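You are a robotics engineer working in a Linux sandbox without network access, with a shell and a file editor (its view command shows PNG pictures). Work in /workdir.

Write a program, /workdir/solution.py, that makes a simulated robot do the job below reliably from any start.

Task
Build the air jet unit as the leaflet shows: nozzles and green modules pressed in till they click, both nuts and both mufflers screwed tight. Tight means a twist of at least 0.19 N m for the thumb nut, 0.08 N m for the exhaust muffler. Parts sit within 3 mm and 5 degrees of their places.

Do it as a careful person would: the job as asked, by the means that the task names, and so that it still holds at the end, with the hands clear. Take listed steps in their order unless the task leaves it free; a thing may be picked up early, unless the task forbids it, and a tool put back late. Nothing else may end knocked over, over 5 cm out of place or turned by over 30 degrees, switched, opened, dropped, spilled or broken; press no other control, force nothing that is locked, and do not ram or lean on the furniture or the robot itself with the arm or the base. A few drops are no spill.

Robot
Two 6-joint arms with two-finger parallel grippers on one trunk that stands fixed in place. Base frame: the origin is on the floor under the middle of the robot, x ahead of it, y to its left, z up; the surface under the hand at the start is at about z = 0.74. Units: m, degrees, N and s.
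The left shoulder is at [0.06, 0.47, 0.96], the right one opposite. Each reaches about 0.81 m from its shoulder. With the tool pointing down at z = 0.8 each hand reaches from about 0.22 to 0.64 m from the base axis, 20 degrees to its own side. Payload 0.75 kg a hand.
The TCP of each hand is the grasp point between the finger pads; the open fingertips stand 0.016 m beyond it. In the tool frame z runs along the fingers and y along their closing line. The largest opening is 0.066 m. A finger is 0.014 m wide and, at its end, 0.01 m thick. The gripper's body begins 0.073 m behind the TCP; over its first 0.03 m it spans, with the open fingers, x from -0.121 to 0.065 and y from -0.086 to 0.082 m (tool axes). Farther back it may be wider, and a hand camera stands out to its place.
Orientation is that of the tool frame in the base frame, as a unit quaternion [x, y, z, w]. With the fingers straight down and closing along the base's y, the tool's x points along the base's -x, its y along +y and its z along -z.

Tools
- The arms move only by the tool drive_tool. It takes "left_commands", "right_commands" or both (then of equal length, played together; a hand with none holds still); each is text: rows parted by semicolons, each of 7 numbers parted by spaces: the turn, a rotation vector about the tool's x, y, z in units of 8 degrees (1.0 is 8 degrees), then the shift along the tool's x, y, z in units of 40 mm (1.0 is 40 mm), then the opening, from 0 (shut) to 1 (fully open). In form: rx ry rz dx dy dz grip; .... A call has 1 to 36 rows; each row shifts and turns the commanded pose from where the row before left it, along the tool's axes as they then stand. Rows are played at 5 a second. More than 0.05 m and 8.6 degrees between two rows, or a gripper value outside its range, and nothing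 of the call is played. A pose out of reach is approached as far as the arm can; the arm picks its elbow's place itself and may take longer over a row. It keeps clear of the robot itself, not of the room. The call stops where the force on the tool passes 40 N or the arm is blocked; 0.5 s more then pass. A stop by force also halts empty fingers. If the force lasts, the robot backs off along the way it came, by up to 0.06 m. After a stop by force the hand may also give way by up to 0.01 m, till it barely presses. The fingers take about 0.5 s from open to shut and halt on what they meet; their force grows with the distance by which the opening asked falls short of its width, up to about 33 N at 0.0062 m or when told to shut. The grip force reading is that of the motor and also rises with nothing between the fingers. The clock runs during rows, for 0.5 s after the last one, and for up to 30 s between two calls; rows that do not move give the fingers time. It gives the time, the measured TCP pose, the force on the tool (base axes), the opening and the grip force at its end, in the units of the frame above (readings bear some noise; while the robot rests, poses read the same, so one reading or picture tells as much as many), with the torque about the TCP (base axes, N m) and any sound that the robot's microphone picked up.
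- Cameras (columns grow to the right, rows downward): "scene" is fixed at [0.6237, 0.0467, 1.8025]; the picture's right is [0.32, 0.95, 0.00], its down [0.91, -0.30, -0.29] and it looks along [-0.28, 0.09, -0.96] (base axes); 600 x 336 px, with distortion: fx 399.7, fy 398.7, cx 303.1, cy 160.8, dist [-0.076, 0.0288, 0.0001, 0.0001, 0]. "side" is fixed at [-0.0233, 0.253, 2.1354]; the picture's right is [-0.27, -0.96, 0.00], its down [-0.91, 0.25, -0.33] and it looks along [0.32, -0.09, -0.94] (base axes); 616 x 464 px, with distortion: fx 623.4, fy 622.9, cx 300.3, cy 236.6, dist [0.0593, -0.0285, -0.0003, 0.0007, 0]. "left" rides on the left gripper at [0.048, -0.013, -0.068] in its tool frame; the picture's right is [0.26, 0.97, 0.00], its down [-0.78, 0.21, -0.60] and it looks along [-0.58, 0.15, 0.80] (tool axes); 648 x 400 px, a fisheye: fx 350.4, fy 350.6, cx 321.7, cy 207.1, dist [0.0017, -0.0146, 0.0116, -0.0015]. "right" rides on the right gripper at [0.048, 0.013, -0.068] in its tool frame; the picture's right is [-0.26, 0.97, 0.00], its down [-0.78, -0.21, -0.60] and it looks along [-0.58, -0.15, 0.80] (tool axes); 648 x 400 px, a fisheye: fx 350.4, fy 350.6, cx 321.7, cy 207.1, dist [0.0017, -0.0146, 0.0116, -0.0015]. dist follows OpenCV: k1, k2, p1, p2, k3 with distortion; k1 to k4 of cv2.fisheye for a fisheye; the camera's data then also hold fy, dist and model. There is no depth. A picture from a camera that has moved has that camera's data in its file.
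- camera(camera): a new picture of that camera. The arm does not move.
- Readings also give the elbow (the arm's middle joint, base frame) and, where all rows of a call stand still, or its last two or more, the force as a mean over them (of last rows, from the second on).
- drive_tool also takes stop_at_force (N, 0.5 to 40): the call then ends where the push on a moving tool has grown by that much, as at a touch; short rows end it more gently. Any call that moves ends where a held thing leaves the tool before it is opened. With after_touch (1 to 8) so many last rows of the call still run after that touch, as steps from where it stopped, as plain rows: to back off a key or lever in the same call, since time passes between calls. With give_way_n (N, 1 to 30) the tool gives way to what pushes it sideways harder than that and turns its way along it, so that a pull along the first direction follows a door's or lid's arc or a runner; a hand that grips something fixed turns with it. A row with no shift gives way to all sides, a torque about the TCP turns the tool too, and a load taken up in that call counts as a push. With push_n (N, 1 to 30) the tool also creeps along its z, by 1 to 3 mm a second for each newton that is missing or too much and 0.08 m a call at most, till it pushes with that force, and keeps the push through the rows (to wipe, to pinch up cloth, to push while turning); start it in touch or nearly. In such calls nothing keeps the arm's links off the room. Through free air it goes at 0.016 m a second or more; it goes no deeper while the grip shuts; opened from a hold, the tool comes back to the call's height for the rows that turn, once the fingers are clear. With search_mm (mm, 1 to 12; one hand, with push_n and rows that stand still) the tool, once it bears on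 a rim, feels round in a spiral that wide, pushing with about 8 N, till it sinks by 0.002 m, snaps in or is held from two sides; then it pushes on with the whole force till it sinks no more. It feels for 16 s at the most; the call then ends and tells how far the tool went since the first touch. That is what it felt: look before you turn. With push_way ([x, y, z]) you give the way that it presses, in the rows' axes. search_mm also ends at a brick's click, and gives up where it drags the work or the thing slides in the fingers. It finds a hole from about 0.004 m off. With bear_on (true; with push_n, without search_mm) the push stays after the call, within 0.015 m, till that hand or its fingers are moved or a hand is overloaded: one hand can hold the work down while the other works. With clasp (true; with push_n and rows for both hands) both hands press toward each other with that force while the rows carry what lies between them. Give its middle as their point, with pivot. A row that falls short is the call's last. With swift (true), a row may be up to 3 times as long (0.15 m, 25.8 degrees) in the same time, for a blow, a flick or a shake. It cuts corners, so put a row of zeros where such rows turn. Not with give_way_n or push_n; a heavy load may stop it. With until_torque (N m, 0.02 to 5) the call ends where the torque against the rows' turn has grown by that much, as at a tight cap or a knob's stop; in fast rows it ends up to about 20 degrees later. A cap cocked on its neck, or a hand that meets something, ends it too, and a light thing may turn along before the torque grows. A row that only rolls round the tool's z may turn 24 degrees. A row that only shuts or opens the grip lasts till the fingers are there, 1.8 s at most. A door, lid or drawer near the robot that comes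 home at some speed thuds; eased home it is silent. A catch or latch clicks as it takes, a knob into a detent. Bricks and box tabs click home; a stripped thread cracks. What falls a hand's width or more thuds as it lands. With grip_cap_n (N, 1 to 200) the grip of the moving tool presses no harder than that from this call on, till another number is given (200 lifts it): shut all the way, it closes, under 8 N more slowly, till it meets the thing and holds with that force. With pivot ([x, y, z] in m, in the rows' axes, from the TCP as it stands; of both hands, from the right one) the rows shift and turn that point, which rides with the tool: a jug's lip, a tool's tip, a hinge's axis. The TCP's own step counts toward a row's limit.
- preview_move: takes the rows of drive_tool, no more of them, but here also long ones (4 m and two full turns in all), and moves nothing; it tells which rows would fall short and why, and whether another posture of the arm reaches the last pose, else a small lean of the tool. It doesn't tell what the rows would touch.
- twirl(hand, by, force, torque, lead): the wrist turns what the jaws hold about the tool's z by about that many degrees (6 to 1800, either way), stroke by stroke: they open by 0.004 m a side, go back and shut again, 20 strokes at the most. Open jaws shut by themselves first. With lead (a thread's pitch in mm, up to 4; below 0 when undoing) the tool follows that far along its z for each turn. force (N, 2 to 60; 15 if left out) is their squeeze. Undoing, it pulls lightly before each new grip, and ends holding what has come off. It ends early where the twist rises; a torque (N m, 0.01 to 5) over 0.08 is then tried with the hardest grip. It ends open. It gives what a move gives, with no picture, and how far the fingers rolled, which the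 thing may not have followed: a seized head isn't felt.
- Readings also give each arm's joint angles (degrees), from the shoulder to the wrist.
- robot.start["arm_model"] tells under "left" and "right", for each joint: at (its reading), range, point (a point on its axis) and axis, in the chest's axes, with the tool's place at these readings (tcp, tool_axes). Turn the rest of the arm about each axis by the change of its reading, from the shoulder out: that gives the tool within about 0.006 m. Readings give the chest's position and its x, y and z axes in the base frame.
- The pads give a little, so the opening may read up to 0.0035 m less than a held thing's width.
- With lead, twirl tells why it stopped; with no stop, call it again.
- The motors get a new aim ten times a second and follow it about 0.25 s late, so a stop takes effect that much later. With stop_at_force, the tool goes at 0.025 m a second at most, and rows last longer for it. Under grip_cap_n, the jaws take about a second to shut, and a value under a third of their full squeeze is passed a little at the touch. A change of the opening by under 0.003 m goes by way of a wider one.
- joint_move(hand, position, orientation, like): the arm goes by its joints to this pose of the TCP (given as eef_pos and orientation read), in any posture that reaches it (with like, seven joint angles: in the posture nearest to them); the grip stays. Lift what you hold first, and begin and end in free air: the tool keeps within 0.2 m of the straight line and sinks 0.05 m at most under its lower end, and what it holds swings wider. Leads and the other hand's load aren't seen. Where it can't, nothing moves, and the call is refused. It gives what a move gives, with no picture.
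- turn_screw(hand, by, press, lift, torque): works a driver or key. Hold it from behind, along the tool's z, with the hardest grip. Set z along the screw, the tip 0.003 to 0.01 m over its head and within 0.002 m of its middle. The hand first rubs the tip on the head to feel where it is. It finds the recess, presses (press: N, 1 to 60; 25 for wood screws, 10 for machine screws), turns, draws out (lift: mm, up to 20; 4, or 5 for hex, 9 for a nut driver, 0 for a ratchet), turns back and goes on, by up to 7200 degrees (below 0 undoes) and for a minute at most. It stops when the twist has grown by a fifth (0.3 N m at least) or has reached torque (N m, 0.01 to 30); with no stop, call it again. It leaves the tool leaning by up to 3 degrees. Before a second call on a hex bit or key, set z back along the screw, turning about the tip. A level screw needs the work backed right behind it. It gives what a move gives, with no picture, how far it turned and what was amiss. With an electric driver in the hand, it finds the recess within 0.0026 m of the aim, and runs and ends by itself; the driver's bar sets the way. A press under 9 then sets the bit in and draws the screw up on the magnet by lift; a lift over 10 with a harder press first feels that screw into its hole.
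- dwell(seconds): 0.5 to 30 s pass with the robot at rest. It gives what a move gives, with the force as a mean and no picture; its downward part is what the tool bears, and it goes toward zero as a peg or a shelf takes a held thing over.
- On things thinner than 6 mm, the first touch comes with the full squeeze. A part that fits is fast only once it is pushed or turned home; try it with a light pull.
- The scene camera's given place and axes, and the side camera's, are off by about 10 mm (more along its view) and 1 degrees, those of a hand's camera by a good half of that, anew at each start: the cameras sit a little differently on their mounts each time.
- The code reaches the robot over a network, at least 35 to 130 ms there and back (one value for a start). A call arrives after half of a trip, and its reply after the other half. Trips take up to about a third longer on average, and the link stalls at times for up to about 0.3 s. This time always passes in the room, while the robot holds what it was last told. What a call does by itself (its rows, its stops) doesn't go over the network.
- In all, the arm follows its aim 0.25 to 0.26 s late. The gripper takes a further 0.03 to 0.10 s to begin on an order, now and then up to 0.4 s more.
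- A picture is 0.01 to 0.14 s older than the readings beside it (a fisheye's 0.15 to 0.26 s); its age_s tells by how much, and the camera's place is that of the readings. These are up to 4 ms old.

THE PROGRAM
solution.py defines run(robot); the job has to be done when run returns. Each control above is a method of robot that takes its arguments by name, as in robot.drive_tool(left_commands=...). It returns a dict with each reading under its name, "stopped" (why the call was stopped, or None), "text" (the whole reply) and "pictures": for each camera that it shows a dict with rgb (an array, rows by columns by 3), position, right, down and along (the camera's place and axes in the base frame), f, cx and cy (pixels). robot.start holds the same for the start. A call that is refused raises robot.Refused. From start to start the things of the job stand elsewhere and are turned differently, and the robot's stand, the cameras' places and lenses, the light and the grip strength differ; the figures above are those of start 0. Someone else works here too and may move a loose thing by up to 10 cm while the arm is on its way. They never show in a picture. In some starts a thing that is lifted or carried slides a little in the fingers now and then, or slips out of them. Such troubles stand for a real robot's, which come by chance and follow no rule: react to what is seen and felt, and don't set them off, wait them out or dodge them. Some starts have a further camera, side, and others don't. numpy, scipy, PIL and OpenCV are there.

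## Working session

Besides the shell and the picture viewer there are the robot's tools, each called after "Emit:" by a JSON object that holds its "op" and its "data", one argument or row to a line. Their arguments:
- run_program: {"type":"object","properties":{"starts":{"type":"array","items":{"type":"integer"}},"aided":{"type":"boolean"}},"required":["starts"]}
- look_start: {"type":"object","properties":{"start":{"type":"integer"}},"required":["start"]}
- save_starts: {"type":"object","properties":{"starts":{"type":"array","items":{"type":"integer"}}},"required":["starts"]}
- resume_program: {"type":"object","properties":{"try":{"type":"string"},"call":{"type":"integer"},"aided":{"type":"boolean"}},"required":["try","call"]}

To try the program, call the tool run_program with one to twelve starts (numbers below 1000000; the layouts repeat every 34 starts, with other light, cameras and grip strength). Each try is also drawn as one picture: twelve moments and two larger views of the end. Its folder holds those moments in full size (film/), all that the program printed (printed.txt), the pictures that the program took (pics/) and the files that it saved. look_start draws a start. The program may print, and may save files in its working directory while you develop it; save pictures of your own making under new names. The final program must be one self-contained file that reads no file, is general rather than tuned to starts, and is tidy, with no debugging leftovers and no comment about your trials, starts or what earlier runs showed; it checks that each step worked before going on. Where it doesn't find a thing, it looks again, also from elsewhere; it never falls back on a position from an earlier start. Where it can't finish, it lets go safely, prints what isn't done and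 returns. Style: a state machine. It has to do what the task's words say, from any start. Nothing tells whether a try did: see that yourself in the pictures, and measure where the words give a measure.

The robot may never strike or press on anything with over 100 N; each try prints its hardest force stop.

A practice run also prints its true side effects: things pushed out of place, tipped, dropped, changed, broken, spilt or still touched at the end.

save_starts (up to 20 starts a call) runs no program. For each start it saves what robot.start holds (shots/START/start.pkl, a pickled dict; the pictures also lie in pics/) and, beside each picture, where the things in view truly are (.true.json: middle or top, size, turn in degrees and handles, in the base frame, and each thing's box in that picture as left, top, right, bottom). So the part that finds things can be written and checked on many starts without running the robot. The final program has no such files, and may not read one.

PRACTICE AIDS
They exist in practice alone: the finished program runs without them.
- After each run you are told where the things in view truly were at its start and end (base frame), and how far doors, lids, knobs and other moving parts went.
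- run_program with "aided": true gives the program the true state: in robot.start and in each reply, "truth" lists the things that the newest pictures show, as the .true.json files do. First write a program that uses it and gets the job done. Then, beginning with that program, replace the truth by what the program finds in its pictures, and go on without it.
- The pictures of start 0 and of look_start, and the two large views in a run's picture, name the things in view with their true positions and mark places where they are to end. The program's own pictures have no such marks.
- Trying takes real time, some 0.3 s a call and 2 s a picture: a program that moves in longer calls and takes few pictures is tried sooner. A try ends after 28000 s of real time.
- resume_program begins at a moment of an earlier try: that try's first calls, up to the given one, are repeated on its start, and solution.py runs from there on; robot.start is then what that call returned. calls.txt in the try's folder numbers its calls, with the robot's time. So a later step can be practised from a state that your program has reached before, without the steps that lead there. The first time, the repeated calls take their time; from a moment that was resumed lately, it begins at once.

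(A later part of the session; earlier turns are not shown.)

```bash
cd /workdir; cat src/l_job.py | head -330
```

```text
from k_bench import *


# ------------------------------------------------------------------ the job

Task = namedtuple("Task", "action kind seat part", defaults=[None])
MOST_SETBACKS, MOST_STEPS, MOST_CLEARINGS = 10, 150, 4
# The squeeze (N), and the twists (N m, with the wrist's friction) that mean tight: in two strokes, or in one.
Screwing = namedtuple("Screwing", "squeeze firm strong")
SCREWING = {NUT.name: Screwing(200, NUT.twist + 0.08, NUT.twist + 0.17), MUFFLER.name: Screwing(24, MUFFLER.twist + 0.11, MUFFLER.twist + 0.17)}


def leaflet():
    """The leaflet's steps. The nuts go down loosely, then tight by turns, so that the bar stays level."""
    tasks = []
    for kind in (NOZZLE, VALVE, BAR, NUT, MODULE, MUFFLER):
        seats = [seat for other, seat in UNIT_SEATS if other is kind]
        tasks += [Task("fit", kind, seat) for seat in seats]
        if kind is NUT:
            tasks += [Task("run down", kind, seat) for seat in seats[:1]]
            tasks += [Task("tighten", kind, seat) for seat in seats[::-1] + seats[1:]]
        elif kind is MUFFLER:
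            tasks += [Task("tighten", kind, seat) for seat in seats[::-1]]
    return tasks


def clearing(part):
    """The task of setting a part aside, at a place from which it is easily fitted."""
    return Task("clear", part.kind, [seat for kind, seat in UNIT_SEATS if kind is part.kind][-1], part)


def holes_of(off):
    """Where, in mm, the holes of a bar lie that is so far off its seat."""
    return apply(off, [(x * MM, 0, 0) for x in STUDS]) / MM


class Job:
    """The state machine: each state does one step, checks it, and returns the next state."""

    def __init__(self, robot):
        self.robot, self.bench, self.tasks = robot, Bench(robot), leaflet()
        self.unit = Thing(self.bench.belief, MANIFOLD, [])
        self.tray = Thing(self.bench.belief, TRAY, [Part(kind, at) for kind, at in TRAY_SEATS])
        self.ready, self.why, self.setbacks, self.steps = False, "it makes no headway", 0, 0
        self.arm, self.cleared, self.origin = self.bench.arms[0], [], flat(0.45, 0.1, TABLE)
        self.thing = self.part = self.grasp = self.twin = self.place = self.hauling = None
        self.lost, self.fell, self.seating, self.bottomed, self.planned = None, None, False, False, np.eye(4)

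    def run(self):
        state = self.survey
        while state:
            self.steps += 1
            if self.setbacks > MOST_SETBACKS or self.steps > MOST_STEPS:
                state = self.give_up
            log("STATE", state.__name__, "call", self.robot.n, "t", self.robot.t, *([self.task.action, self.task.kind.name] if self.tasks else []))  # DEV
            try:
                state = state()
            except Exception as why:
                if not isinstance(why, Setback): import traceback; say(traceback.format_exc()[-700:])  # DEV
                say("SETBACK call", self.robot.n, state.__name__, why)  # DEV
                self.why, self.setbacks = str(why), self.setbacks + 1
                if isinstance(why, Hindered):
                    self.arm.failed_at.append(self.planned)
                state = None if state == self.give_up else self.recover

    @property
    def task(self):
        return self.tasks[0]

    def task_done(self):
        self.tasks.pop(0)
        self.setbacks = self.steps = 0
        for arm in self.bench.arms:
            arm.failed_at.clear()
        return self.choose

    def route(self, task, toppled=False, but=None, later=False):
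        """The ways into a task's seat: as things stand, or later, when the kinds before it are fitted."""
        kind, at = task.kind, self.unit.at()
        before = itertools.takewhile(lambda pair: later and pair[0] is not kind, UNIT_SEATS)
        room = self.bench.room(but, [Body(other.solids, at @ seat) for other, seat in before])
        ledges = [at @ ledge for ledge in UNIT_LEDGES] if kind.name not in (VALVE.name, BAR.name) else []
        return Route(self.bench.arms, room, kind, at @ task.seat, self.bench.stands() + ledges, toppled)

    def spare_parts(self, kind):
        return [(thing, part) for thing in self.bench.things for part in thing.parts if part.kind is kind and not part.seated]

    def seated_part(self, seat):
        return next(part for part in self.unit.parts if part.seated and norm((part.at - seat)[:2, 3]) < 4 * MM
                    and part.kind is self.task.kind)

    def height(self):
        """How far, in mm, the held part is above the place that it is brought to."""
        return (self.arm.load_at() - self.unit.at() @ self.place)[2, 3] / MM

    def holding_at(self, height, aside=STILL):
        """The tool's pose that holds the part so many mm above the place that it is brought to, or a step aside."""
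        return raised(self.unit.at() @ self.place @ nudge(aside), height) @ inv(self.arm.load.at)

    def load_in_doubt(self):
        """Whether the held part, unseen in the last pictures, is better put down and taken anew."""
        return self.arm.load.missed > 1 and self.setbacks < 5

    def look_at_unit(self):
        """Sees the manifold and what the hand holds in one picture."""
        picture = self.bench.look(self.arm, self.unit)
        if picture is None:
            self.lost = self.unit
            raise Setback("the manifold is not where it was")
        if self.arm.load:
            observe_load(self.arm, picture, self.bench.bodies())
        return picture

    # -- getting to know the bench

    def survey(self):
        self.bench.things.clear()
        self.bench.look_down()
        for thing in (self.unit, self.tray):
            if not self.bench.find(thing):
                self.setbacks += 2
                raise Setback("the %s was not found" % thing.kind.name)
        return self.calibrate

    def calibrate(self):
        if not self.bench.calibrate():
            raise Setback("the pictures of the manifold and the tray disagree")
        self.bench.register_overview()
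        self.ready = True
        return self.take_stock

    def take_stock(self):
        for task in self.tasks:
            if task.action == "fit" and not any(task.kind is kind for kind, _ in TRAY_SEATS):
                self.bench.find(Thing(self.bench.belief, task.kind))
        dump(self)  # DEV
        return self.look_ahead

    def look_ahead(self):
        """Has those parts fetched first that would be hard to get at once the unit has grown."""
        for thing in self.bench.things:
            if thing.single:
                task = clearing(thing.parts[0])
                later, now = (self.route(task, but=task.part, later=later).pick(thing.at())[0] for later in (True, False))
                log("   ahead", thing.kind.name, thing.at()[:2, 3] / MM, later, now)  # DEV
                if later > now + 3:
                    self.tasks.insert(0, task)
        return self.choose

    def search(self):
        """Looks for a thing that has been moved, or for one more part of the kind that is due."""
        thing, last = (self.lost, self.lost.at()) if self.lost else (Thing(self.bench.belief, self.task.kind), None)
        self.lost = None
        if self.bench.find(thing, last):
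            return self.resume()
        if not thing.single:
            raise Setback("the %s was not found" % thing.kind.name)
        self.fell = self.origin if last is None else last
        return self.retrieve

    def retrieve(self):
        """Looks for a part that has fallen or toppled."""
        last, self.fell = self.fell, None
        if not self.bench.find_fallen(self.task.kind, last, self.origin):
            self.setbacks += 2
            raise Setback("the %s was not found" % self.task.kind.name)
        return self.choose

    def mislaid(self, why):
        """Gives up the place of the chosen part, so that it is searched for."""
        self.fell = self.origin = self.thing.at() @ self.part.at
        self.bench.forget(self.thing, self.part)
        return Hindered(why % self.part.kind.name)

    # -- taking a part

    def choose(self):
        if not self.tasks:
            return self.inspect
        if self.task.action in ("run down", "tighten"):
            return self.screw
        spares = self.spare_parts(self.task.kind)
        if self.task.action == "clear":
            spares = [pair for pair in spares if pair[1] is self.task.part]
        if not spares:
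            return self.task_done() if self.task.action == "clear" else self.search
        plans, shoulder = [], self.bench.arms[0].shoulder
        for thing, part in sorted(spares, key=lambda pair: (pair[0] is not self.unit, upright(pair[1].at),
                                                            norm((pair[0].at() @ pair[1].at)[:3, 3] - shoulder))):
            route = self.route(self.task, not upright(part.at), but=part)
            plans.append((*route.pick(thing.at() @ part.at), thing, part, route))
            if plans[-1][0] < (8 if thing is self.unit or not upright(part.at) else 4):
                break
        price, self.arm, self.grasp, self.twin, self.thing, self.part, route = min(plans, key=lambda plan: plan[0])
        log("   pick", price, self.arm.name, "tilt", tilt_of(self.grasp.at) / DEG, "across", self.grasp.across, self.gripping()[:3, 3] / MM)  # DEV
        if price > 3 and self.thing.single and self.setbacks < 6:
            ways = rakes if self.task.kind is BAR else tugs
            hauls = [haul for arm in self.bench.arms for haul in ways(arm, route, self.thing.at() @ self.part.at)]
            self.hauling = min(hauls, key=lambda haul: haul.price, default=None)
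            if self.hauling and self.hauling.price < price:
                return self.haul
        return self.approach if price < np.inf else self.make_room

    def make_room(self):
        """Has the nearest neighbour of a part that no hand can take set aside first."""
        if self.task.action == "clear":
            self.tasks.pop(0)
            return self.choose
        frame, solid = inv(self.thing.at() @ self.part.at), max(self.part.kind.solids, key=lambda solid: solid.radius)
        others = [(solid.distance(apply(frame @ thing.at() @ part.at, middle_of(part.kind))[None])[0], part)
                  for thing in self.bench.things for part in thing.parts
                  if not part.seated and part is not self.part and part not in self.cleared]
        distance, part = min(others, key=lambda pair: pair[0], default=(np.inf, None))
        if distance > (0.11 if self.thing.single else 0.055) or len(self.cleared) >= MOST_CLEARINGS:
            self.setbacks += 2
            raise Setback("no hand can take a " + self.task.kind.name)
        self.cleared.append(part)
        self.tasks.insert(0, clearing(part))
        return self.choose

    def haul(self):
        """Drags a far part nearer over the table: the bar with shut fingers from behind, any other part in a pinch."""
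        _, arm, opening, start, end, leaves = self.hauling
        log("   haul", self.hauling.price, arm.name, opening, "tilt", tilt_of(start) / DEG, start[:3, 3] / MM, end[:3, 3] / MM)  # DEV
        self.arm, self.planned, lay = arm, start, self.thing.at()
        arm.set_opening(opening)
        self.bench.travel(arm, raised(start if opening else end, 40))
        if self.bench.look(arm, self.thing) is None or norm((self.thing.at() - lay)[:2, 3]) > 8 * MM:
            raise self.mislaid("the %s is not where it was")
        start, end = (shifted(T, (self.thing.at() - lay)[:3, 3]) for T in (start, end))
        arm.move(raised(start, 40), raised(start, 40), raised(start, 8), stride=0.012, stop_at_force=18)
        arm.settle(start, (0, 0, TIP_Z * MM), within=(1.5, 1.5, 5), tries=4)
        arm.shut_on(0, grip_cap_n=15)
        arm.go(raised(end, 2 if opening else 0), stride=0.005, stop_at_force=15, free=False)
        arm.set_opening(opening)
        arm.drive([STILL] * 2, grip_cap_n=200)
        aside = STILL[:3] if opening else unit((start - end)[:3, 3]) * 0.01
        arm.move(raised(shifted(arm.tool(), aside), 10), raised(arm.tool(), 40), stride=0.012)
        self.bench.forget(self.thing, self.part)
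        self.fell, self.origin, self.setbacks = leaves, leaves, self.setbacks + 1
        return self.retrieve

    def gripping(self):
        return self.thing.at() @ self.part.at @ self.twin @ self.grasp.at

    def approach(self):
        arm, self.planned = self.arm, self.gripping()
        arm.set_opening(self.grasp.across + PICK_PLAY)
        self.bench.travel(arm, raised(self.planned, 35))
        picture, standing = self.bench.look(arm, self.thing), upright(self.part.at)
        if picture is None:
            if self.thing.single and not standing:
                raise self.mislaid("the %s is not where it was")
            self.lost = self.thing
            raise Setback("the %s is not where it was" % self.thing.kind.name)
        if not self.thing.single:
            spread = spread_of((0.7, 0.7, 0.2), (0.5, 0.5, 2)) if standing else spread_of((2, 2, 0.3), (0.5, 0.5, 4))
            seen = observe_part(arm, picture, self.part.kind, [self.thing.at() @ self.part.at], self.bench.bodies(but=self.part), spread)
            if seen is not None:
                self.part.at = inv(self.thing.at()) @ seen
            elif not standing:
                raise self.mislaid("the %s is not where it was")
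        moved = step_of(inv(self.planned) @ self.gripping())
        return self.choose if norm(moved[:3]) > 6 * MM or norm(moved[3:]) > 6 * DEG else self.grip

    def grip(self):
        arm, part, target = self.arm, self.part, self.gripping()
        if norm(arm.miss(target)[:2]) > 2.5 * MM:
            arm.move(raised(target, 30))
        arm.move(raised(target, 1), stride=0.012, stop_at_force=18)
        arm.settle(target, within=(1.2, 1.3, 1.5))
        self.bench.overview_fresh = False
        if not arm.shut_on(self.grasp.across):
            raise self.mislaid("the fingers did not get the %s")
        self.origin = self.thing.at() @ part.at
        at = inv(arm.tool()) @ self.origin @ self.twin
        at = shifted(at, [0, apply(inv(self.grasp.at) - at, middle_of(part.kind))[1], 0])
        arm.load = Load(part.kind, at, at)
        self.bench.forget(self.thing, part)
        arm.snapped, self.bottomed, self.place = False, False, self.task.seat
        if self.in_mouth():
            self.place = min((self.place @ twin for twin in twins_of(part.kind)), key=lambda at: abs(yaw_of(inv(self.unit.at() @ at) @ arm.load_at())))
            return self.sink_bar if part.kind is BAR else self.sink
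        return self.lift

    def lift(self):
        arm, start = self.arm, self.arm.tool()
        arm.move(raised(start, 4), raised(start, 8), raised(start, 12), raised(start, 16), raised(start, 45), rest=2)
        observe_load(arm, arm.shoot(), self.bench.bodies())
        return self.carry

    def carry(self):
        arm, grasp = self.arm, self.grasp
        slid = step_of(grasp.at @ arm.load.at)
        if norm(slid[:3]) > 3 * MM or norm(slid[3:]) > 5 * DEG:
            log("   slid", slid / np.repeat([MM, DEG], 3))  # DEV
            grasp = self.grasp = grasp._replace(at=inv(arm.load.at))
        aside = self.task.action == "clear" or self.load_in_doubt()
        price, place, final = self.route(self.task, tilt_of(grasp.at) > 49 * DEG, later=aside).drop(arm, grasp, aside)
        log("   drop", price, place[:3, 3] / MM, final)  # DEV
        if price == np.inf:
            raise Setback("there is no place for the " + arm.load.kind.name)
        self.place, self.planned = inv(self.unit.at()) @ place, place @ grasp.at
        return self.align if final else self.set_down

    # -- putting it down

    def lower(self, floor):
        """Lowers the held part in short stages, till it bears on something or is down at that height."""
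        arm, aim = self.arm, self.height()
        while self.height() > floor + 1:
            aim = min(aim - 1.5, max(aim - 4.5, floor - 1))
            arm.go(raised(arm.tool(), aim - self.height()), stride=0.0025, free=False)
            log("   lower", aim, self.height(), arm.force)  # DEV
            if self.height() - aim > (1.5 if arm.force[2] > 5 else 7):
                break

    def let_go(self):
        arm = self.arm
        arm.open_to(self.grasp.across + DROP_PLAY + 2)
        arm.move(raised(arm.tool(), 40), stride=0.012, rest=2)

    def set_down(self):
        arm, kind = self.arm, self.task.kind
        self.bench.travel(arm, self.holding_at(20))
        if upright(self.place) and self.place[2, 3] > 0.01:
            self.look_at_unit()
        else:
            observe_load(arm, arm.shoot(), self.bench.bodies())
        arm.move(self.holding_at(5), stride=0.005, stop_at_force=18)
```

```bash
cd /workdir; cat src/l_job.py | tail -n +331
```

```text
        arm.settle(self.holding_at(4), arm.load.at[:3, 3], within=(2, 1.5, 3), tries=4)
        self.lower(-2)
        place, held = self.unit.at() @ self.place, arm.load_at()
        if self.height() > 5:
            self.bench.avoided.append(Body([rod(0, 0, 0, 30, 50, None)], flat(*place[:2, 3], TABLE)))
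            raise Setback("something is in the way of the " + kind.name)
        self.let_go()
        self.thing = self.bench.adopt(kind, flat(*held[:2, 3], place[2, 3], yaw_of(held @ inv(place))) @ pose(turn=place[:3, :3]))
        self.part = self.thing.parts[-1]
        if self.thing.single and self.bench.look(arm, self.thing) is None:
            raise self.mislaid("the %s did not stay where it was put")
        return self.choose

    def align(self):
        arm, rim = self.arm, self.task.kind.rim
        self.bench.travel(arm, self.holding_at(rim + 12))
        self.look_at_unit()
        arm.move(self.holding_at(rim + 3), stride=0.005)
        within = (0.6 if self.task.kind.fastening in ("pins", "studs") else 0.9, 1.8, 0.2 if self.task.kind is BAR else 1.0)
        for _ in range(3):
            arm.settle(self.holding_at(rim + 2.5), arm.load.at[:3, 3], within)
            arm.drive([STILL])
            self.look_at_unit()
            miss = arm.miss(self.holding_at(rim + 2.5), arm.load.at[:3, 3])
            log("   aligned", miss / np.repeat([MM, DEG], 3))  # DEV
            if self.load_in_doubt():
                raise Setback("the %s has shifted in the fingers" % self.task.kind.name)
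            if norm(miss[:2]) < (within[0] + 0.4) * MM and abs(miss[5]) < 1.5 * within[2] * DEG:
                break
        arm.snapped = False
        return self.sink_bar if self.task.kind is BAR else self.sink

    def press(self, force, search):
        """Pushes the held part straight down, feeling for the mouth within so many mm."""
        way = [float(v) for v in -self.arm.tool()[2, :3]]
        self.arm.drive([STILL] * 3, push_n=force, push_way=way, search_mm=search)
        log("   pressed", force, self.height())  # DEV

    def off_place(self):
        """The held part's pose, counted from the place that it is brought to."""
        return inv(self.unit.at() @ self.place) @ self.arm.load_at()

    def in_mouth(self):
        """Whether the held part has entered its seat."""
        off = inv(self.unit.at() @ self.task.seat) @ self.arm.load_at()
        if self.task.kind is BAR:
            return abs(off[0, 3]) < 8 * MM and (np.abs(holes_of(off)[:, 1:]) < (4, 17.5)).all()
        if self.task.kind is NOZZLE and (self.arm.load.missed or lean_of(off) > 5.5 * DEG):
            return False
        return upright(off) and norm(off[:2, 3]) < 4 * MM and -5 < off[2, 3] / MM < self.task.kind.entry + 3

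    def glance(self):
        """Corrects the places of the manifold and of the held part, if a picture shows them."""
        picture = self.bench.look(self.arm, self.unit)
        if picture:
            observe_load(self.arm, picture, self.bench.bodies())
        log("   sunk", step_of(self.off_place()) / np.repeat([MM, DEG], 3))  # DEV

    def check_entry(self):
        self.glance()
        if not self.in_mouth():
            raise Setback("the %s did not go into its seat" % self.task.kind.name)

    def sink(self):
        kind, self.seating = self.task.kind, True
        self.lower(kind.entry - 2)
        if kind.fastening == "click":
            return self.click
        for search in (3, 4):
            if self.height() > kind.entry + 0.4 * min(kind.rim - kind.entry, 6):
                self.press(7, search)
                self.lower(kind.entry - 2)
        self.check_entry()
        return self.start_thread if kind.fastening == "thread" else self.release

    def rub(self, *offsets, depth=3):
        """Slides the held bar, under a light push, through these offsets (mm) along and across its place."""
        start, frame = self.holding_at(self.height() - depth), (self.unit.at() @ self.place)[:3, :2]
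        self.arm.go(*(shifted(start, frame @ offset * MM) for offset in offsets), stride=0.0008, free=False)
        log("   rubbed", self.height(), self.arm.force)  # DEV

    def sink_bar(self):
        """Gets the bar onto both studs. Where it comes to lie on them, it is aimed anew, rubbed along, or felt round with.

        One end on its stud tells the bar's place lengthwise better than the pictures do.
        """
        arm, aside, span, self.seating = self.arm, np.zeros(6), min(3 + self.setbacks, 5), True
        for attempt in range(6):
            self.lower(12.5)
            for search in (4, 5) if attempt in (3, 5) else ():
                if self.height() > 13.5:
                    self.press(7, search)
            self.glance()
            if self.in_mouth():
                return self.bed_bar
            if self.height() < 17.3:
                back = pose((-self.off_place()[0, 3], 0, 0))
                arm.load = arm.load._replace(at=arm.load.at @ back, taken_at=arm.load.taken_at @ back)
            miss = step_of(self.off_place()) * [1, 1, 0, 0, 0, 1]
            aside = aside / 2 - 0.25 * miss
            arm.relax()
            arm.go(self.holding_at(BAR.rim + 3.5, miss), stride=0.0025, free=False)
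            if abs(miss[1]) > 8 * MM or lean_of(arm.tool() @ inv(self.grasp.at)) > 7 * DEG:
                break
            arm.settle(self.holding_at(BAR.rim + 2.5, aside), arm.load.at[:3, 3], (0.6, 1.8, 0.2))
            if attempt in (1, 3):
                self.rub((0, 0), (-span, 0), (span, 0), (0, 0), depth=5)
        raise Setback("the bar did not go onto its studs")

    def bed_bar(self):
        """Gets the bar past the shoulders of the posts, by rubbing it to and fro across them."""
        for attempt in range(6):
            self.lower(-2)
            self.glance()
            if holes_of(self.off_place())[:, 2].max() < 4:
                break
            self.arm.relax()
            ways = [3.5 * np.array([math.sin(angle), math.cos(angle)]) for angle in np.array([0, 90]) * DEG + attempt * 0.6]
            self.rub(ways[0], -ways[0], ways[1], -ways[1], (0, 0))
        return self.release

    def click(self):
        """Presses till the click is heard. A part that stays all the way down under the harder press has clicked before."""
        for force in (20, 28):
            if not self.arm.snapped:
                self.press(force, 3)
            if self.arm.snapped:
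                break
            self.check_entry()
        self.bottomed = self.height() < 1.2 and not self.arm.load.missed
        return self.release

    def start_thread(self):
        """Gives the part a first turn before it is let go."""
        arm, at = self.arm, self.unit.at() @ self.place
        last = max((last for first, last in arcs(arm, self.bench.room(), at, self.grasp) if first == 0), default=0)
        if last:
            self.turn(min(last, 320), until_torque=0.1)
        return self.release

    def release(self):
        self.let_go()
        return self.review

    def review(self):
        """Looks whether the part is in its seat; if it only stands there, it is the next to be taken."""
        kind, seat = self.task.kind, self.task.seat
        expected = raised(seat, kind.entry if kind.fastening == "thread" else 0)
        seen, self.seating = self.see_seated(kind, expected), False
        down = seen is not None and self.in_place(seen, expected, 2 if kind is BAR else 5)
        if kind.fastening == "click":
            down = self.arm.snapped or (down and self.bottomed)
        self.fell = self.unit.at() @ seat if seen is None and not down else None
        if self.fell is not None:
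            raise Setback("the %s is not in its seat" % kind.name)
        part = Part(kind, seen)
        self.unit.parts.append(part)
        if not down:
            raise Setback("the %s is not down in its seat" % kind.name)
        part.at, part.seated = expected, True
        return self.task_done()

    def see_seated(self, kind, expected, but=None):
        """The pose on the manifold in which a new picture shows a part, if need be from other sides, or None."""
        arm, point = self.arm, (self.unit.at() @ expected)[:3, 3]
        guesses = [raised(expected, lift) for lift in (0, 5, 10)]
        if kind is BAR:
            guesses += [raised(expected, 4.5) @ pose(turn=about(1, pitch * DEG)) for pitch in (-2.5, 2.5)]
        for roll in (0, 50, -50):
            if roll or norm((arm.tool()[:3, 3] - point)[:2]) > 0.06:
                self.bench.view(arm, point, 0.125, roll)
            seen = observe_part(arm, self.look_at_unit(), kind, [self.unit.at() @ at for at in guesses],
                                self.bench.bodies(but=but), spread_of((1, 1, 2), (2, 2, 1.5)))
            if seen is not None:
                return inv(self.unit.at()) @ seen
        return None

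    @staticmethod
    def in_place(at, seat, lean=5):
        off = inv(seat) @ at
        return norm(off[:2, 3]) < 3 * MM and off[2, 3] < 3 * MM and lean_of(off) < lean * DEG

    # -- screwing

    def turn(self, by, **options):
        """Turns the hand clockwise about the seat's axis, by so many degrees; False if it is stopped."""
        arm, tool = self.arm, self.arm.tool()
        if tilt_of(self.grasp.at) < 4 * DEG:
            count = math.ceil(abs(by) / 24)
            options = options if by > 0 else {}
            return arm.drive([np.r_[0, 0, 0, 0, 0, by / count * DEG]] * count, **options)
        axis, count = pose((self.unit.at() @ self.task.seat)[:3, 3]), math.ceil(abs(by) / 6)
        return arm.go(*(axis @ spot(0, 0, 0, -by * (k + 1) / count) @ inv(axis) @ tool for k in range(count)), free=False)

    def stroke(self, length):
        """One clockwise stroke, slow once the twist rises, and ended where the fingers slip: its length and its most twist.

        Late in the stroke of a leaning hand, the joints' friction reads like twist and isn't counted.
        """
        arm, kind, plumb = self.arm, self.task.kind, tilt_of(self.grasp.at) < 4 * DEG
        limits, done, most, creep, slips = SCREWING[kind.name], 0, 0.0, 0, 0
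        while done < length - 3 and slips < 5 and arm.width / MM > self.grasp.across - 5:
            before = yaw_of(arm.tool() @ inv(self.grasp.at))
            by = min(length - done, 4 if creep else 10 if done == 0 else 360 if plumb else 25)
            free = self.turn(by, **({"until_torque": kind.twist / 2} if by > 10 else {}))
            done += by if free else max(1, (before - yaw_of(arm.tool() @ inv(self.grasp.at)) + 0.2) % (2 * math.pi) / DEG - 11)
            most = max(most, arm.twist) if plumb or done < 62 else most
            slips += 5 if arm.twist >= limits.strong else arm.twist > limits.firm
            creep = 8 if not free or arm.twist > min(0.15, kind.twist + 0.04) else max(creep - 1, 0)
            log("     turn", by, done, free, "twist", arm.twist, arm.force)  # DEV
        return done, most

    def screw(self):
        kind, seat, part = self.task.kind, self.task.seat, self.seated_part(self.task.seat)
        arm, self.grasp, first, last = plan_strokes(self.bench.arms, self.bench.room(but=part), kind, self.unit.at() @ seat)
        log("   strokes", arm.name, tilt_of(self.grasp.at) / DEG, first, last)  # DEV
        self.arm, opening, limits = arm, self.grasp.across + 10, SCREWING[kind.name]

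        def start():
            return self.unit.at() @ part.at @ spot(0, 0, 0, -first) @ self.grasp.at

        self.planned = start()
        arm.set_opening(opening)
        self.bench.travel(arm, raised(start(), 30))
        self.look_at_unit()
        arm.move(raised(start(), 1), stride=0.012, stop_at_force=18)
        self.look_at_unit()
        turns, firm = 0.0, 0
        while True:
            arm.settle(start(), apply(inv(self.grasp.at), (0, 0, (kind.tips + 6) * MM)), within=(1.0, 1.5, 8), tries=4)
            if not arm.shut_on(self.grasp.across, grip_cap_n=min(limits.squeeze / math.cos(tilt_of(self.grasp.at)), 200)):
                raise Hindered("the fingers did not get the " + kind.name)
            done, most = self.stroke(last - first)
            arm.set_opening(opening)
            arm.drive([STILL] * 2, grip_cap_n=200)
            turns, firm = turns + done / 360, firm + (most > limits.firm)
            height = max((part.at - seat)[2, 3] / MM - done / 360, 0)
            part.at = raised(seat, height)
            log("   stroke", done, most, "turns", turns, "height", height)  # DEV
            if most >= limits.strong or firm > 1 or (self.task.action == "run down" and height < 1.6):
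                break
            if turns > kind.entry + 6:
                raise Setback("the %s does not get tight" % kind.name)
            self.turn(-done)
            if height < 0.5:
                arm.drive([STILL])
                self.look_at_unit()
        arm.move(raised(arm.tool(), 25), stride=0.012, rest=2)
        seen = self.see_seated(kind, part.at, but=part)
        if self.task.action == "tighten":
            if seen is None or not self.in_place(seen, seat):
                raise Setback("the %s is not down in its seat" % kind.name)
            part.at = seat
        return self.task_done()

    # -- troubles and the end

    def recover(self):
        """Frees the hand upward, and takes the job up again where it stands."""
        arm = self.arm
        if arm.load and arm.width < 4 * MM:
            self.fell, arm.load = arm.load_at(), None
            self.seating = norm((self.fell - self.unit.at() @ self.task.seat)[:3, 3]) < 0.04
        elif arm.load and self.seating:
            self.seating = self.in_mouth()
            if self.seating:
                return self.release
        if not arm.load and arm.grip < 0.1:
            arm.set_opening(max(arm.width / MM, self.grasp.across if self.grasp else 0) + 10)
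            arm.drive([STILL] * 2, grip_cap_n=200)
        arm.move(shifted(arm.tool(), UP * max(TRANSIT - arm.tool()[2, 3], 0)), stride=0.012, rest=2)
        return self.resume()

    def resume(self):
        """The state that deals with what is open."""
        open_matters = ((not self.ready, self.survey), (self.lost, self.search), (self.arm.load, self.carry),
                        (self.seating, self.review), (self.fell is not None, self.retrieve), (True, self.choose))
        return next(state for pending, state in open_matters if pending)

    def inspect(self):
        """A last look at every seat."""
        self.arm = arm = self.bench.arms[0]
        arm.set_opening(66)
        unseen = list(self.unit.parts)
        for x, roll in ((-75, 0), (0, 0), (75, 0), (75, 90), (-75, 90), (-75, -90), (75, -90)):
            picture = self.bench.view(arm, apply(self.unit.at(), (x * MM, 0, 0)), 0.15, roll)
            if not observe(arm, picture, self.unit):
                continue
            for part in list(unseen):
                at = self.unit.at() @ part.at
                seen = observe_part(arm, picture, part.kind, [at], self.bench.bodies(but=part), spread_of(1, 1.5))
                if seen is not None and self.in_place(seen, at):
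                    unseen.remove(part)
            if not unseen:
                break
        for part in unseen:
            print("Not seen in its seat at the end: a", part.kind.name)
        return self.finish

    def finish(self):
        for arm in self.bench.arms:
            self.bench.park(arm)
        return None

    def give_up(self):
        """Says what is left, puts down what the hand holds, and clears the bench."""
        print("Stopped, since %s. Not done: %s." % (self.why, ", ".join("%s %s" % (t.action, t.kind.name) for t in self.tasks)))
        arm = self.arm
        if arm.load:
            arm.go(shifted(arm.tool(), UP * (TABLE - arm.load_at()[2, 3])), stride=0.005, stop_at_force=10)
            arm.open_to(self.grasp.across + 10)
        return self.finish() if arm.go(shifted(arm.tool(), UP * 0.06), stride=0.012) else None


def run(robot):
    robot = Spy(robot)  # DEV
    robot.Refused = robot.r.Refused  # DEV
    job = Job(robot)  # DEV
    job.run()  # DEV
    return say("END calls", robot.n, "t", robot.t, "pics", COUNT[0], "left", len(job.tasks))  # DEV
    Job(robot).run()
```

```bash
cd /workdir; cat src/j_plan.py
```

```text
from i_lost import *


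# --------------------------------------------------------------- planning

TILTS, BACKWARD_TILTS = (0, 6, 12, 18, 24, 30, 36, 42, 48), (-10, -18, -26)
STAND_FRONT, STAND_TOP, ARM_FOOT = 0.168, 0.89, 0.085
PICK_PLAY, DROP_PLAY = 14, 6
MARGINS = ((0, np.inf), (2, 8.0), (4, 1.0), (8, 0.3), (14, 0.1))
HOP = 1.0
# The price of setting a part down at the table's front edge, over which it could tumble or roll.
BRINK = {VALVE.name: 0.6, NUT.name: 1.6}
BAR_SWING = 236 ** 2 / 12

Grasp = namedtuple("Grasp", "at across price")


def grasp_at(kind, hold, tilt):
    """The tool's pose in a part's frame, leaning about the closing line so as to reach farther."""
    x, y, yaw, across, price = hold
    lowest = 8 * math.cos(tilt) + 7 * abs(math.sin(tilt))
    at = spot(x, y, kind.tips + lowest, yaw) @ pose(turn=TOOL_DOWN @ about(1, -tilt)) @ spot(0, 0, -8)
    return Grasp(at, across, price + 1.0 * (tilt < 0))


def rolled_grasp(kind, hold, tilt, gap):
    """A grasp from the side or from below, with the fingertips a gap (mm) over what the part lies or stands on."""
    x, y, yaw, across, price = hold
    corners = apply(inv(spot(x, y, 0, yaw)), corners_of([Body(kind.solids, np.eye(4))])) / MM
    c, s = abs(math.cos(tilt)), abs(math.sin(tilt))
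    depth = min(8, ((corners[:, 0] * np.sign(tilt)).max() - gap - 7 * c) / max(s, 0.01))
    clear = depth * c + 7 * s + gap
    z = max(kind.solids, key=lambda solid: solid.radius).middle[2] / MM - (7 - depth) * s * math.cos(tilt)
    if c > 0.5:
        z = max(z, clear) if math.cos(tilt) > 0 else min(z, corners[:, 2].max() - clear)
    at = spot(x, y, z, yaw) @ pose(turn=TOOL_DOWN @ about(1, -tilt)) @ spot(0, 0, depth - TIP_Z)
    return Grasp(at, across, price + gap - 1.3)


def rolled_grasps(kind):
    angles = [(side * tilt, 1.3) for tilt in (40, 50, 70, 90, 110, 130, 140, 160, 180) for side in (1, -1)]
    return [rolled_grasp(kind, hold, tilt * DEG, gap) for hold in kind.holds for tilt, gap in angles + [(90, 3.5), (-90, 3.5)]]


def grasps_of(kind):
    return [grasp_at(kind, hold, tilt * DEG) for hold in kind.holds for tilt in TILTS + BACKWARD_TILTS]


def twins_of(kind):
    """The turns after which a part fits as before."""
    return np.array([spot(0, 0, 0, yaw) for yaw in range(0, 360, kind.turns or 15)])


def tilt_of(tool):
    return math.pi - lean_of(tool)


# The left gripper's underside, in its tool frame: the rail, the bracket behind it, the camera before it, and the wrist.
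BODY_FACE = np.vstack([lattice((-21, 21), (-86, 86), -70, 14), lattice((33, 33), (-30, 30), -91, 14),
                       lattice((-96, -40), (-32, 32), -78, 16), lattice((35, 35), (-35, 35), -130, 14),
                       *(lattice((x, x), (-32, 32), z, 16) for x, z in ((-108, -85), (-121, -97), (-121, -120))),
                       *(lattice((x, x), (-31, -3), z, 10) for x, z in ((33, -77), (44, -73), (55, -66), (67, -76)))]) * MM
BODY_RIM = np.array([(x, side * y, z) for x, y, low in ((-121, 40, -97), (-45, 86, -73), (45, 86, -73), (68, 30, -73))
                     for side in (-1, 1) for z in (low, low - 30)]) * MM
FINGER_RIM = lattice((-20, 20), (-45, 45), 0, 90) * MM
WRIST_RIM = lattice((-45, 45), (-45, 45), -215, 90) * MM


def hand_points(arm, opening):
    """Points on the fingers' skin and on the gripper's underside, for an opening in mm."""
    points = []
    for back in (0, 8, 16, 24, 34, 46, 60):
        half, thick = max(7, 5 + 0.34 * back), max(10, 2 + 0.48 * back)
        ring = lattice((-half, half), (opening / 2, opening / 2 + thick), TIP_Z - back, 14)
        points += [ring, ring * [1, -1, 1]]
    return np.vstack([np.vstack(points) * MM, BODY_FACE * [1, arm.side, 1]])


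def spread_out(poses, points):
    """Each of the points in each of the poses."""
    poses = poses.astype(np.float32)
    return (poses[:, :3, :3] @ points.T.astype(np.float32) + poses[:, :3, 3:]).transpose(0, 2, 1)


def closeness(arm, poses):
    """The price of the gripper's coming so near the robot's own stand and the foot of its arm, as the robot reads it."""
    nearest = poses[poses[:, 0, 3].argmin()]
    read = forward(arm.shoulder, inverse(arm.shoulder, nearest) - arm.offsets())
    rim = spread_out(poses, np.vstack([BODY_RIM, FINGER_RIM])) + apply(read - nearest, (0, 0, -0.085))
    gaps = np.minimum(np.where(rim[..., 2] < STAND_TOP, rim[..., 0] - STAND_FRONT, 1),
                      np.linalg.norm((rim - arm.shoulder)[..., :2], axis=-1) - ARM_FOOT).min(1)
    return np.where(gaps < 0, np.inf, 9 * ramp(gaps, 0.028, 0) ** 2)


class Room:
    """What stands in the hands' way: the known things as a map of heights, and the edge of the bare bench."""

    def __init__(self, bodies, airspace):
        self.airspace = airspace.ravel()
        top = np.full(BENCH_SHAPE, TABLE, np.float32)
        for corners in sorted((apply(at, s.corners) for solids, at in bodies for s in solids), key=lambda c: c[:, 2].max()):
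            cv2.fillConvexPoly(top, convex_patch(corners), float(corners[:, 2].max() + MM), shift=4)
        self.tops = [(cv2.dilate(top, disc(margin * MM)).ravel(), price) for margin, price in MARGINS]
        self.ceiling = top.max()

    def crowding(self, poses, points):
        """The price of bringing these points so near the known things, for each pose."""
        spread = spread_out(poses, points)
        which, low = np.nonzero(spread[..., 2] < self.ceiling)
        spread = spread[which, low]
        cells, price = cell_of(spread), np.zeros(len(poses))
        for top, dearness in self.tops:
            price[np.unique(which[top[cells] > spread[:, 2]])] += dearness
        return price

    def standing(self, kind, poses):
        """The price of a part's standing in each of these poses."""
        corners = corners_of([Body(kind.solids, np.eye(4))]) / MM
        low, high = corners.min(0), corners.max(0)
        points = np.vstack([lattice(*zip(low[:2] - 2, high[:2] + 2), z, 8) for z in np.linspace(low[2], high[2], 3)]) * MM
        return self.crowding(pose(UP * 3.5 * MM) @ poses, points) + 10 * ramp(self.overhang(poses, points), 0, 0.03)

    def overhang(self, poses, points=BODY_RIM):
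        """How far the gripper stands out beyond the bare bench; the leaflet behind it leans away."""
        rim = spread_out(poses, points)
        rim[..., 0] -= 0.25 * (rim[..., 2] - TABLE)
        return -self.airspace[cell_of(rim)].min(1)

    def price(self, arm, poses, opening):
        """How awkward each of these tool poses is for an arm; inf where it can't be taken."""
        span = span_of(arm.shoulder, poses)
        price = np.full(len(poses), np.inf)
        near = np.flatnonzero((span < 0.597) & (poses[:, 2, 2] < -math.cos(56 * DEG)) & (np.abs(poses[:, 2, 1]) < 0.42))
        q = inverse(arm.shoulder, poses[near]) - arm.offsets()
        elbow_out = np.sin(q[:, 1]) * np.sin(q[:, 0]) * arm.side * UPPER_ARM[2] * (q[:, 1] < 0)
        q = np.abs(q) / DEG
        able = ((q[:, 1:5] < (69.7, 84, 70, 120)).all(1) & (q[:, 4] > 14) & (q[:, 5] < np.minimum(166, 172 - q[:, 3]))
                & (elbow_out < 0.085) & (self.overhang(poses[near], WRIST_RIM) < np.maximum(self.overhang(poses[near]), 0)))
        if not able.any():
            return price
        near, q = near[able], q[able]
        out = self.overhang(poses[near])
        price[near] = (0.5 * ramp(span[near], 0.58, 0.597) ** 2 + 0.1 * (q[:, 5] / 180) ** 2 + 0.3 * ramp(q[:, 4], 30, 14)
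                       + 7 * ramp(q[:, 1], 66, 69.7) ** 2
                       + self.crowding(poses[near], hand_points(arm, opening))
                       + (np.maximum(out + 0.02, 0) / 0.03) ** 2 + closeness(arm, poses[near]))
        for failed in arm.failed_at:
            price += 2.0 * (np.abs(poses - failed)[:, :3].max(1) < (0.3, 0.3, 0.07, 0.015)).all(1)
            met = self.overhang(failed[None])[0]
            price[near] += 3.0 * (met > 0.012) * (out > met - 0.012)
        return price


class Route:
    """The cheapest way for a part into its seat: directly, or set down and taken anew on the way.

    A part that has toppled is rolled upright by quarter turns, with the hand leaning to one side and then to the other.
    """

    def __init__(self, arms, room, kind, seat, places, toppled=False):
        self.arms, self.room, self.kind, self.seat = arms, room, kind, seat
        self.grasps, self.twins = grasps_of(kind), twins_of(kind)
        stands = [place @ spot(0, 0, 0, yaw) for place in places for yaw in range(0, kind.turns or 1, 15)]
        if toppled:
            self.grasps += rolled_grasps(kind)
            lying = [spot(0, 0, 0, yaw) @ rest for rest in lying_rests(kind) for yaw in range(0, 360, 30)]
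            stands += [place @ rest for place in places[::3] if place[2, 3] < TABLE + MM for rest in lying]
        stands = np.array(stands).reshape(-1, 4, 4)
        self.stands = stands[room.standing(kind, stands) < 0.35]
        self.direct = {arm: np.array([self.seating(arm, grasp).min() for grasp in self.grasps]) for arm in arms}
        self.onward, self.from_stand = self.direct, None

    def prices(self, arm, places, grasp, play):
        """The price of a grasp on a part at each of these places, for each of its twins."""
        poses = (places[:, None] @ (self.twins @ grasp.at)).reshape(-1, 4, 4)
        price = self.room.price(arm, poses, min(grasp.across + play, FULL_OPENING / MM))
        price += 0.25 * (np.arccos(np.clip(-poses[:, 2, 2], -1, 1)) / (30 * DEG)) ** 2 + (poses[:, 2, 1] / 0.15) ** 2
        return price.reshape(len(places), -1) + grasp.price

    def seating(self, arm, grasp):
        """Seating wants an upright hand, and rather the one that knows the manifold.

        A pressing arm also pushes outward, so a nozzle is best held by pads that face that way.
        """
        let_go_at = self.seat @ spot(0, 0, 0 if self.kind.fastening == "click" else min(self.kind.entry, 6))
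        tipping = (self.seat @ self.twins @ grasp.at)[:, :2, 0] @ unit((self.seat[:3, 3] - arm.shoulder)[:2])
        return (self.prices(arm, let_go_at[None], grasp, DROP_PLAY)[0] + 2 * grasp.price + 0.4 * (self.kind is NOZZLE) * tipping ** 4
                + (tilt_of(grasp.at) / (18 * DEG)) ** 2 + (0.7 if arm is not self.arms[0] else 0))

    def allow_stands(self):
        """Works out what it costs to go on from each stand, and so with each grasp."""
        at_stand = {arm: np.array([self.prices(arm, self.stands, grasp, PICK_PLAY).min(1) for grasp in self.grasps])
                    for arm in self.arms}
        hop = HOP + BRINK.get(self.kind.name, 0) * ramp(self.stands[:, 0, 3] - self.stands[:, 0, 3].min(), 0.16, 0)
        for _ in range(5):
            self.from_stand = hop + np.min([(at_stand[arm] + self.onward[arm][:, None]).min(0) for arm in self.arms], axis=0)
            self.onward = {arm: np.minimum(self.direct[arm], (at_stand[arm] + self.from_stand).min(1)) for arm in self.arms}

    def pick(self, place):
        """The best way to take the part from a place: price, arm, grasp, and the twin turn that it is taken by."""
        taking = {arm: np.array([self.prices(arm, place[None], grasp, PICK_PLAY)[0] for grasp in self.grasps])
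                  for arm in self.arms}

        def best():
            totals = [(taking[arm] + self.onward[arm][:, None], arm) for arm in self.arms]
            total, arm = min(totals, key=lambda pair: pair[0].min())
            k, twin = np.unravel_index(total.argmin(), total.shape)
            return total.min(), arm, self.grasps[k], self.twins[twin]

        if best()[0] > HOP and self.from_stand is None and len(self.stands):
            self.allow_stands()
        return best()

    def drop(self, arm, grasp, aside=False):
        """Where to bring the part with the grasp that it is held by: price, place, and whether that is its seat."""
        price = self.seating(arm, grasp) + (np.inf if aside else 0)
        choice = (price.min(), self.seat @ self.twins[price.argmin()], True)
        if choice[0] > HOP and len(self.stands):
            if self.from_stand is None:
                self.allow_stands()
            price = self.prices(arm, self.stands, grasp, DROP_PLAY) + self.from_stand[:, None]
            k, twin = np.unravel_index(price.argmin(), price.shape)
            if price.min() < choice[0]:
                choice = (price.min(), self.stands[k] @ self.twins[twin], False)
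        return choice


Haul = namedtuple("Haul", "price arm opening start end leaves")


def reaching_hands(arm, point, turns):
    """Tool poses that lean out toward a point, each with the lowest edge of its fingertips at the origin."""
    out = point - arm.shoulder
    return np.array([flat(yaw=math.atan2(out[1], out[0]) + turn * DEG) @ pose(turn=TOOL_DOWN @ about(1, -tilt * DEG)) @ spot(-7, 0, -TIP_Z)
                     for tilt in (*TILTS[2:], 54) for turn in turns])


def best_haul(arm, route, opening, starts, price, pull, passes):
    """The best of some starts for a straight pull, during which the part passes through some poses."""
    price = price + route.room.standing(route.kind, np.array(passes)).sum()
    for share in (0.5, 1):
        price = price + route.room.price(arm, pose(pull * share) @ starts, opening)
    k = price.argmin()
    onward = route.pick(passes[-1])[0] if price[k] < np.inf else 0
    return Haul(HOP + price[k] + onward, arm, opening, starts[k], shifted(starts[k], pull), passes[-1])


def rakes(arm, route, lies):
    """Ways of drawing a far bar nearer by one end, with shut fingers set behind it; it swings about its far part."""
    bar = Room([Body(BAR.solids, lies)], route.room.airspace)
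    at = flat(*apply(lies, middle_of(BAR))[:2], TABLE, math.atan2(lies[1, 0], lies[0, 0]))
    near, side = np.sign(apply(inv(at), arm.shoulder)[:2])
    hands = reaching_hands(arm, at[:3, 3], (-30, -15, 0, 15, 30))
    for x, behind in itertools.product(near * np.array([60, 90, 104]), (26, 32, 42)):
        starts, pivot = pose(apply(at, (x * MM, -side * behind * MM, 3 * MM))) @ hands, -BAR_SWING / x
        price = bar.crowding(starts, hand_points(arm, 0)) + route.room.price(arm, starts, 0) + 0.5 * (abs(x) > 100)
        for pull in (30, 50, 70, 90) if price.min() < np.inf else ():
            swung = [at @ spot(pivot, 0, 0, share * side * math.atan(pull / (x - pivot)) / DEG) @ spot(-pivot, 0, 0) for share in (0.5, 1)]
            yield best_haul(arm, route, 0, starts, price, at[:3, 1] * side * (behind + pull - 16) * MM, swung)


def tugs(arm, route, lies):
    """Ways of pinching a far part with the very fingertips, however it lies, and dragging it nearer."""
    part, size = Room([Body(route.kind.solids, lies)], route.room.airspace), max(solid.radius for solid in route.kind.solids)
    hands, ways = reaching_hands(arm, lies[:3, 3], range(-60, 61, 10)), []
    for solid in [solid for solid in route.kind.solids if solid.radius > 0.7 * size]:
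        middle, widths = apply(lies, solid.middle), np.ptp(apply(lies, solid.corners) @ hands[:, :3, 1].T, axis=0)
        tips = hands[:, :3, 3] + hands[:, :3, 2] * TIP_Z * MM
        for depth, opening in itertools.product((6, 0), (42, 54, 66)):
            starts = hands.copy()
            starts[:, :2, 3] += middle[:2] - tips[:, :2] + unit(hands[:, :2, 2]) * depth * MM
            starts[:, 2, 3] += np.maximum(middle[2] - tips[:, 2], TABLE + 3 * MM)
            price = part.crowding(starts, hand_points(arm, opening)) + route.room.price(arm, starts, opening)
            ways.append((opening, starts, price + (widths - widths.min()) / (8 * MM) + 2.5 - depth / 4))
    opening, starts, price = min(ways, key=lambda way: way[2].min())
    inward = unit((arm.shoulder - lies[:3, 3]) * [1, 1, 0])
    for turn, length in itertools.product((0, -35, 35, -70, 70), (0.03, 0.06, 0.09)) if price.min() < np.inf else ():
        pull = about(2, turn * DEG) @ inward * length
        yield best_haul(arm, route, opening, starts, price, pull, [shifted(lies, pull * share) for share in (0.5, 1)])


Strokes = namedtuple("Strokes", "arm grasp first last")


def arcs(arm, room, seat, grasp):
    """The stretches of clockwise turn about a seat, in degrees, through which an arm can keep a grasp."""
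    turns = np.arange(0, 720, 5)
    poses = np.array([seat @ spot(0, 0, 0, -turn) @ grasp.at for turn in turns])
    able = np.r_[False, room.price(arm, poses, grasp.across + 10) < 6, False]
    ends = np.flatnonzero(np.diff(able)).reshape(-1, 2)
    return [(turns[first], turns[last - 1]) for first, last in ends]


def plan_strokes(arms, room, kind, seat):
    """The way of working a threaded part with the longest strokes; an upright hand need only roll."""
    plans = [((last - first) * (0.9 if arm is not arms[0] else 1) / (1 + (tilt != 0) + abs(tilt) / 20), Strokes(arm, grasp, first, last))
             for tilt, grasp in zip(TILTS + BACKWARD_TILTS, grasps_of(kind)) for arm in arms for first, last in arcs(arm, room, seat, grasp)
             if last - first >= 30]
    if not plans:
        raise Setback("no hand can turn the " + kind.name)
    return max(plans, key=lambda plan: plan[0])[1]
```

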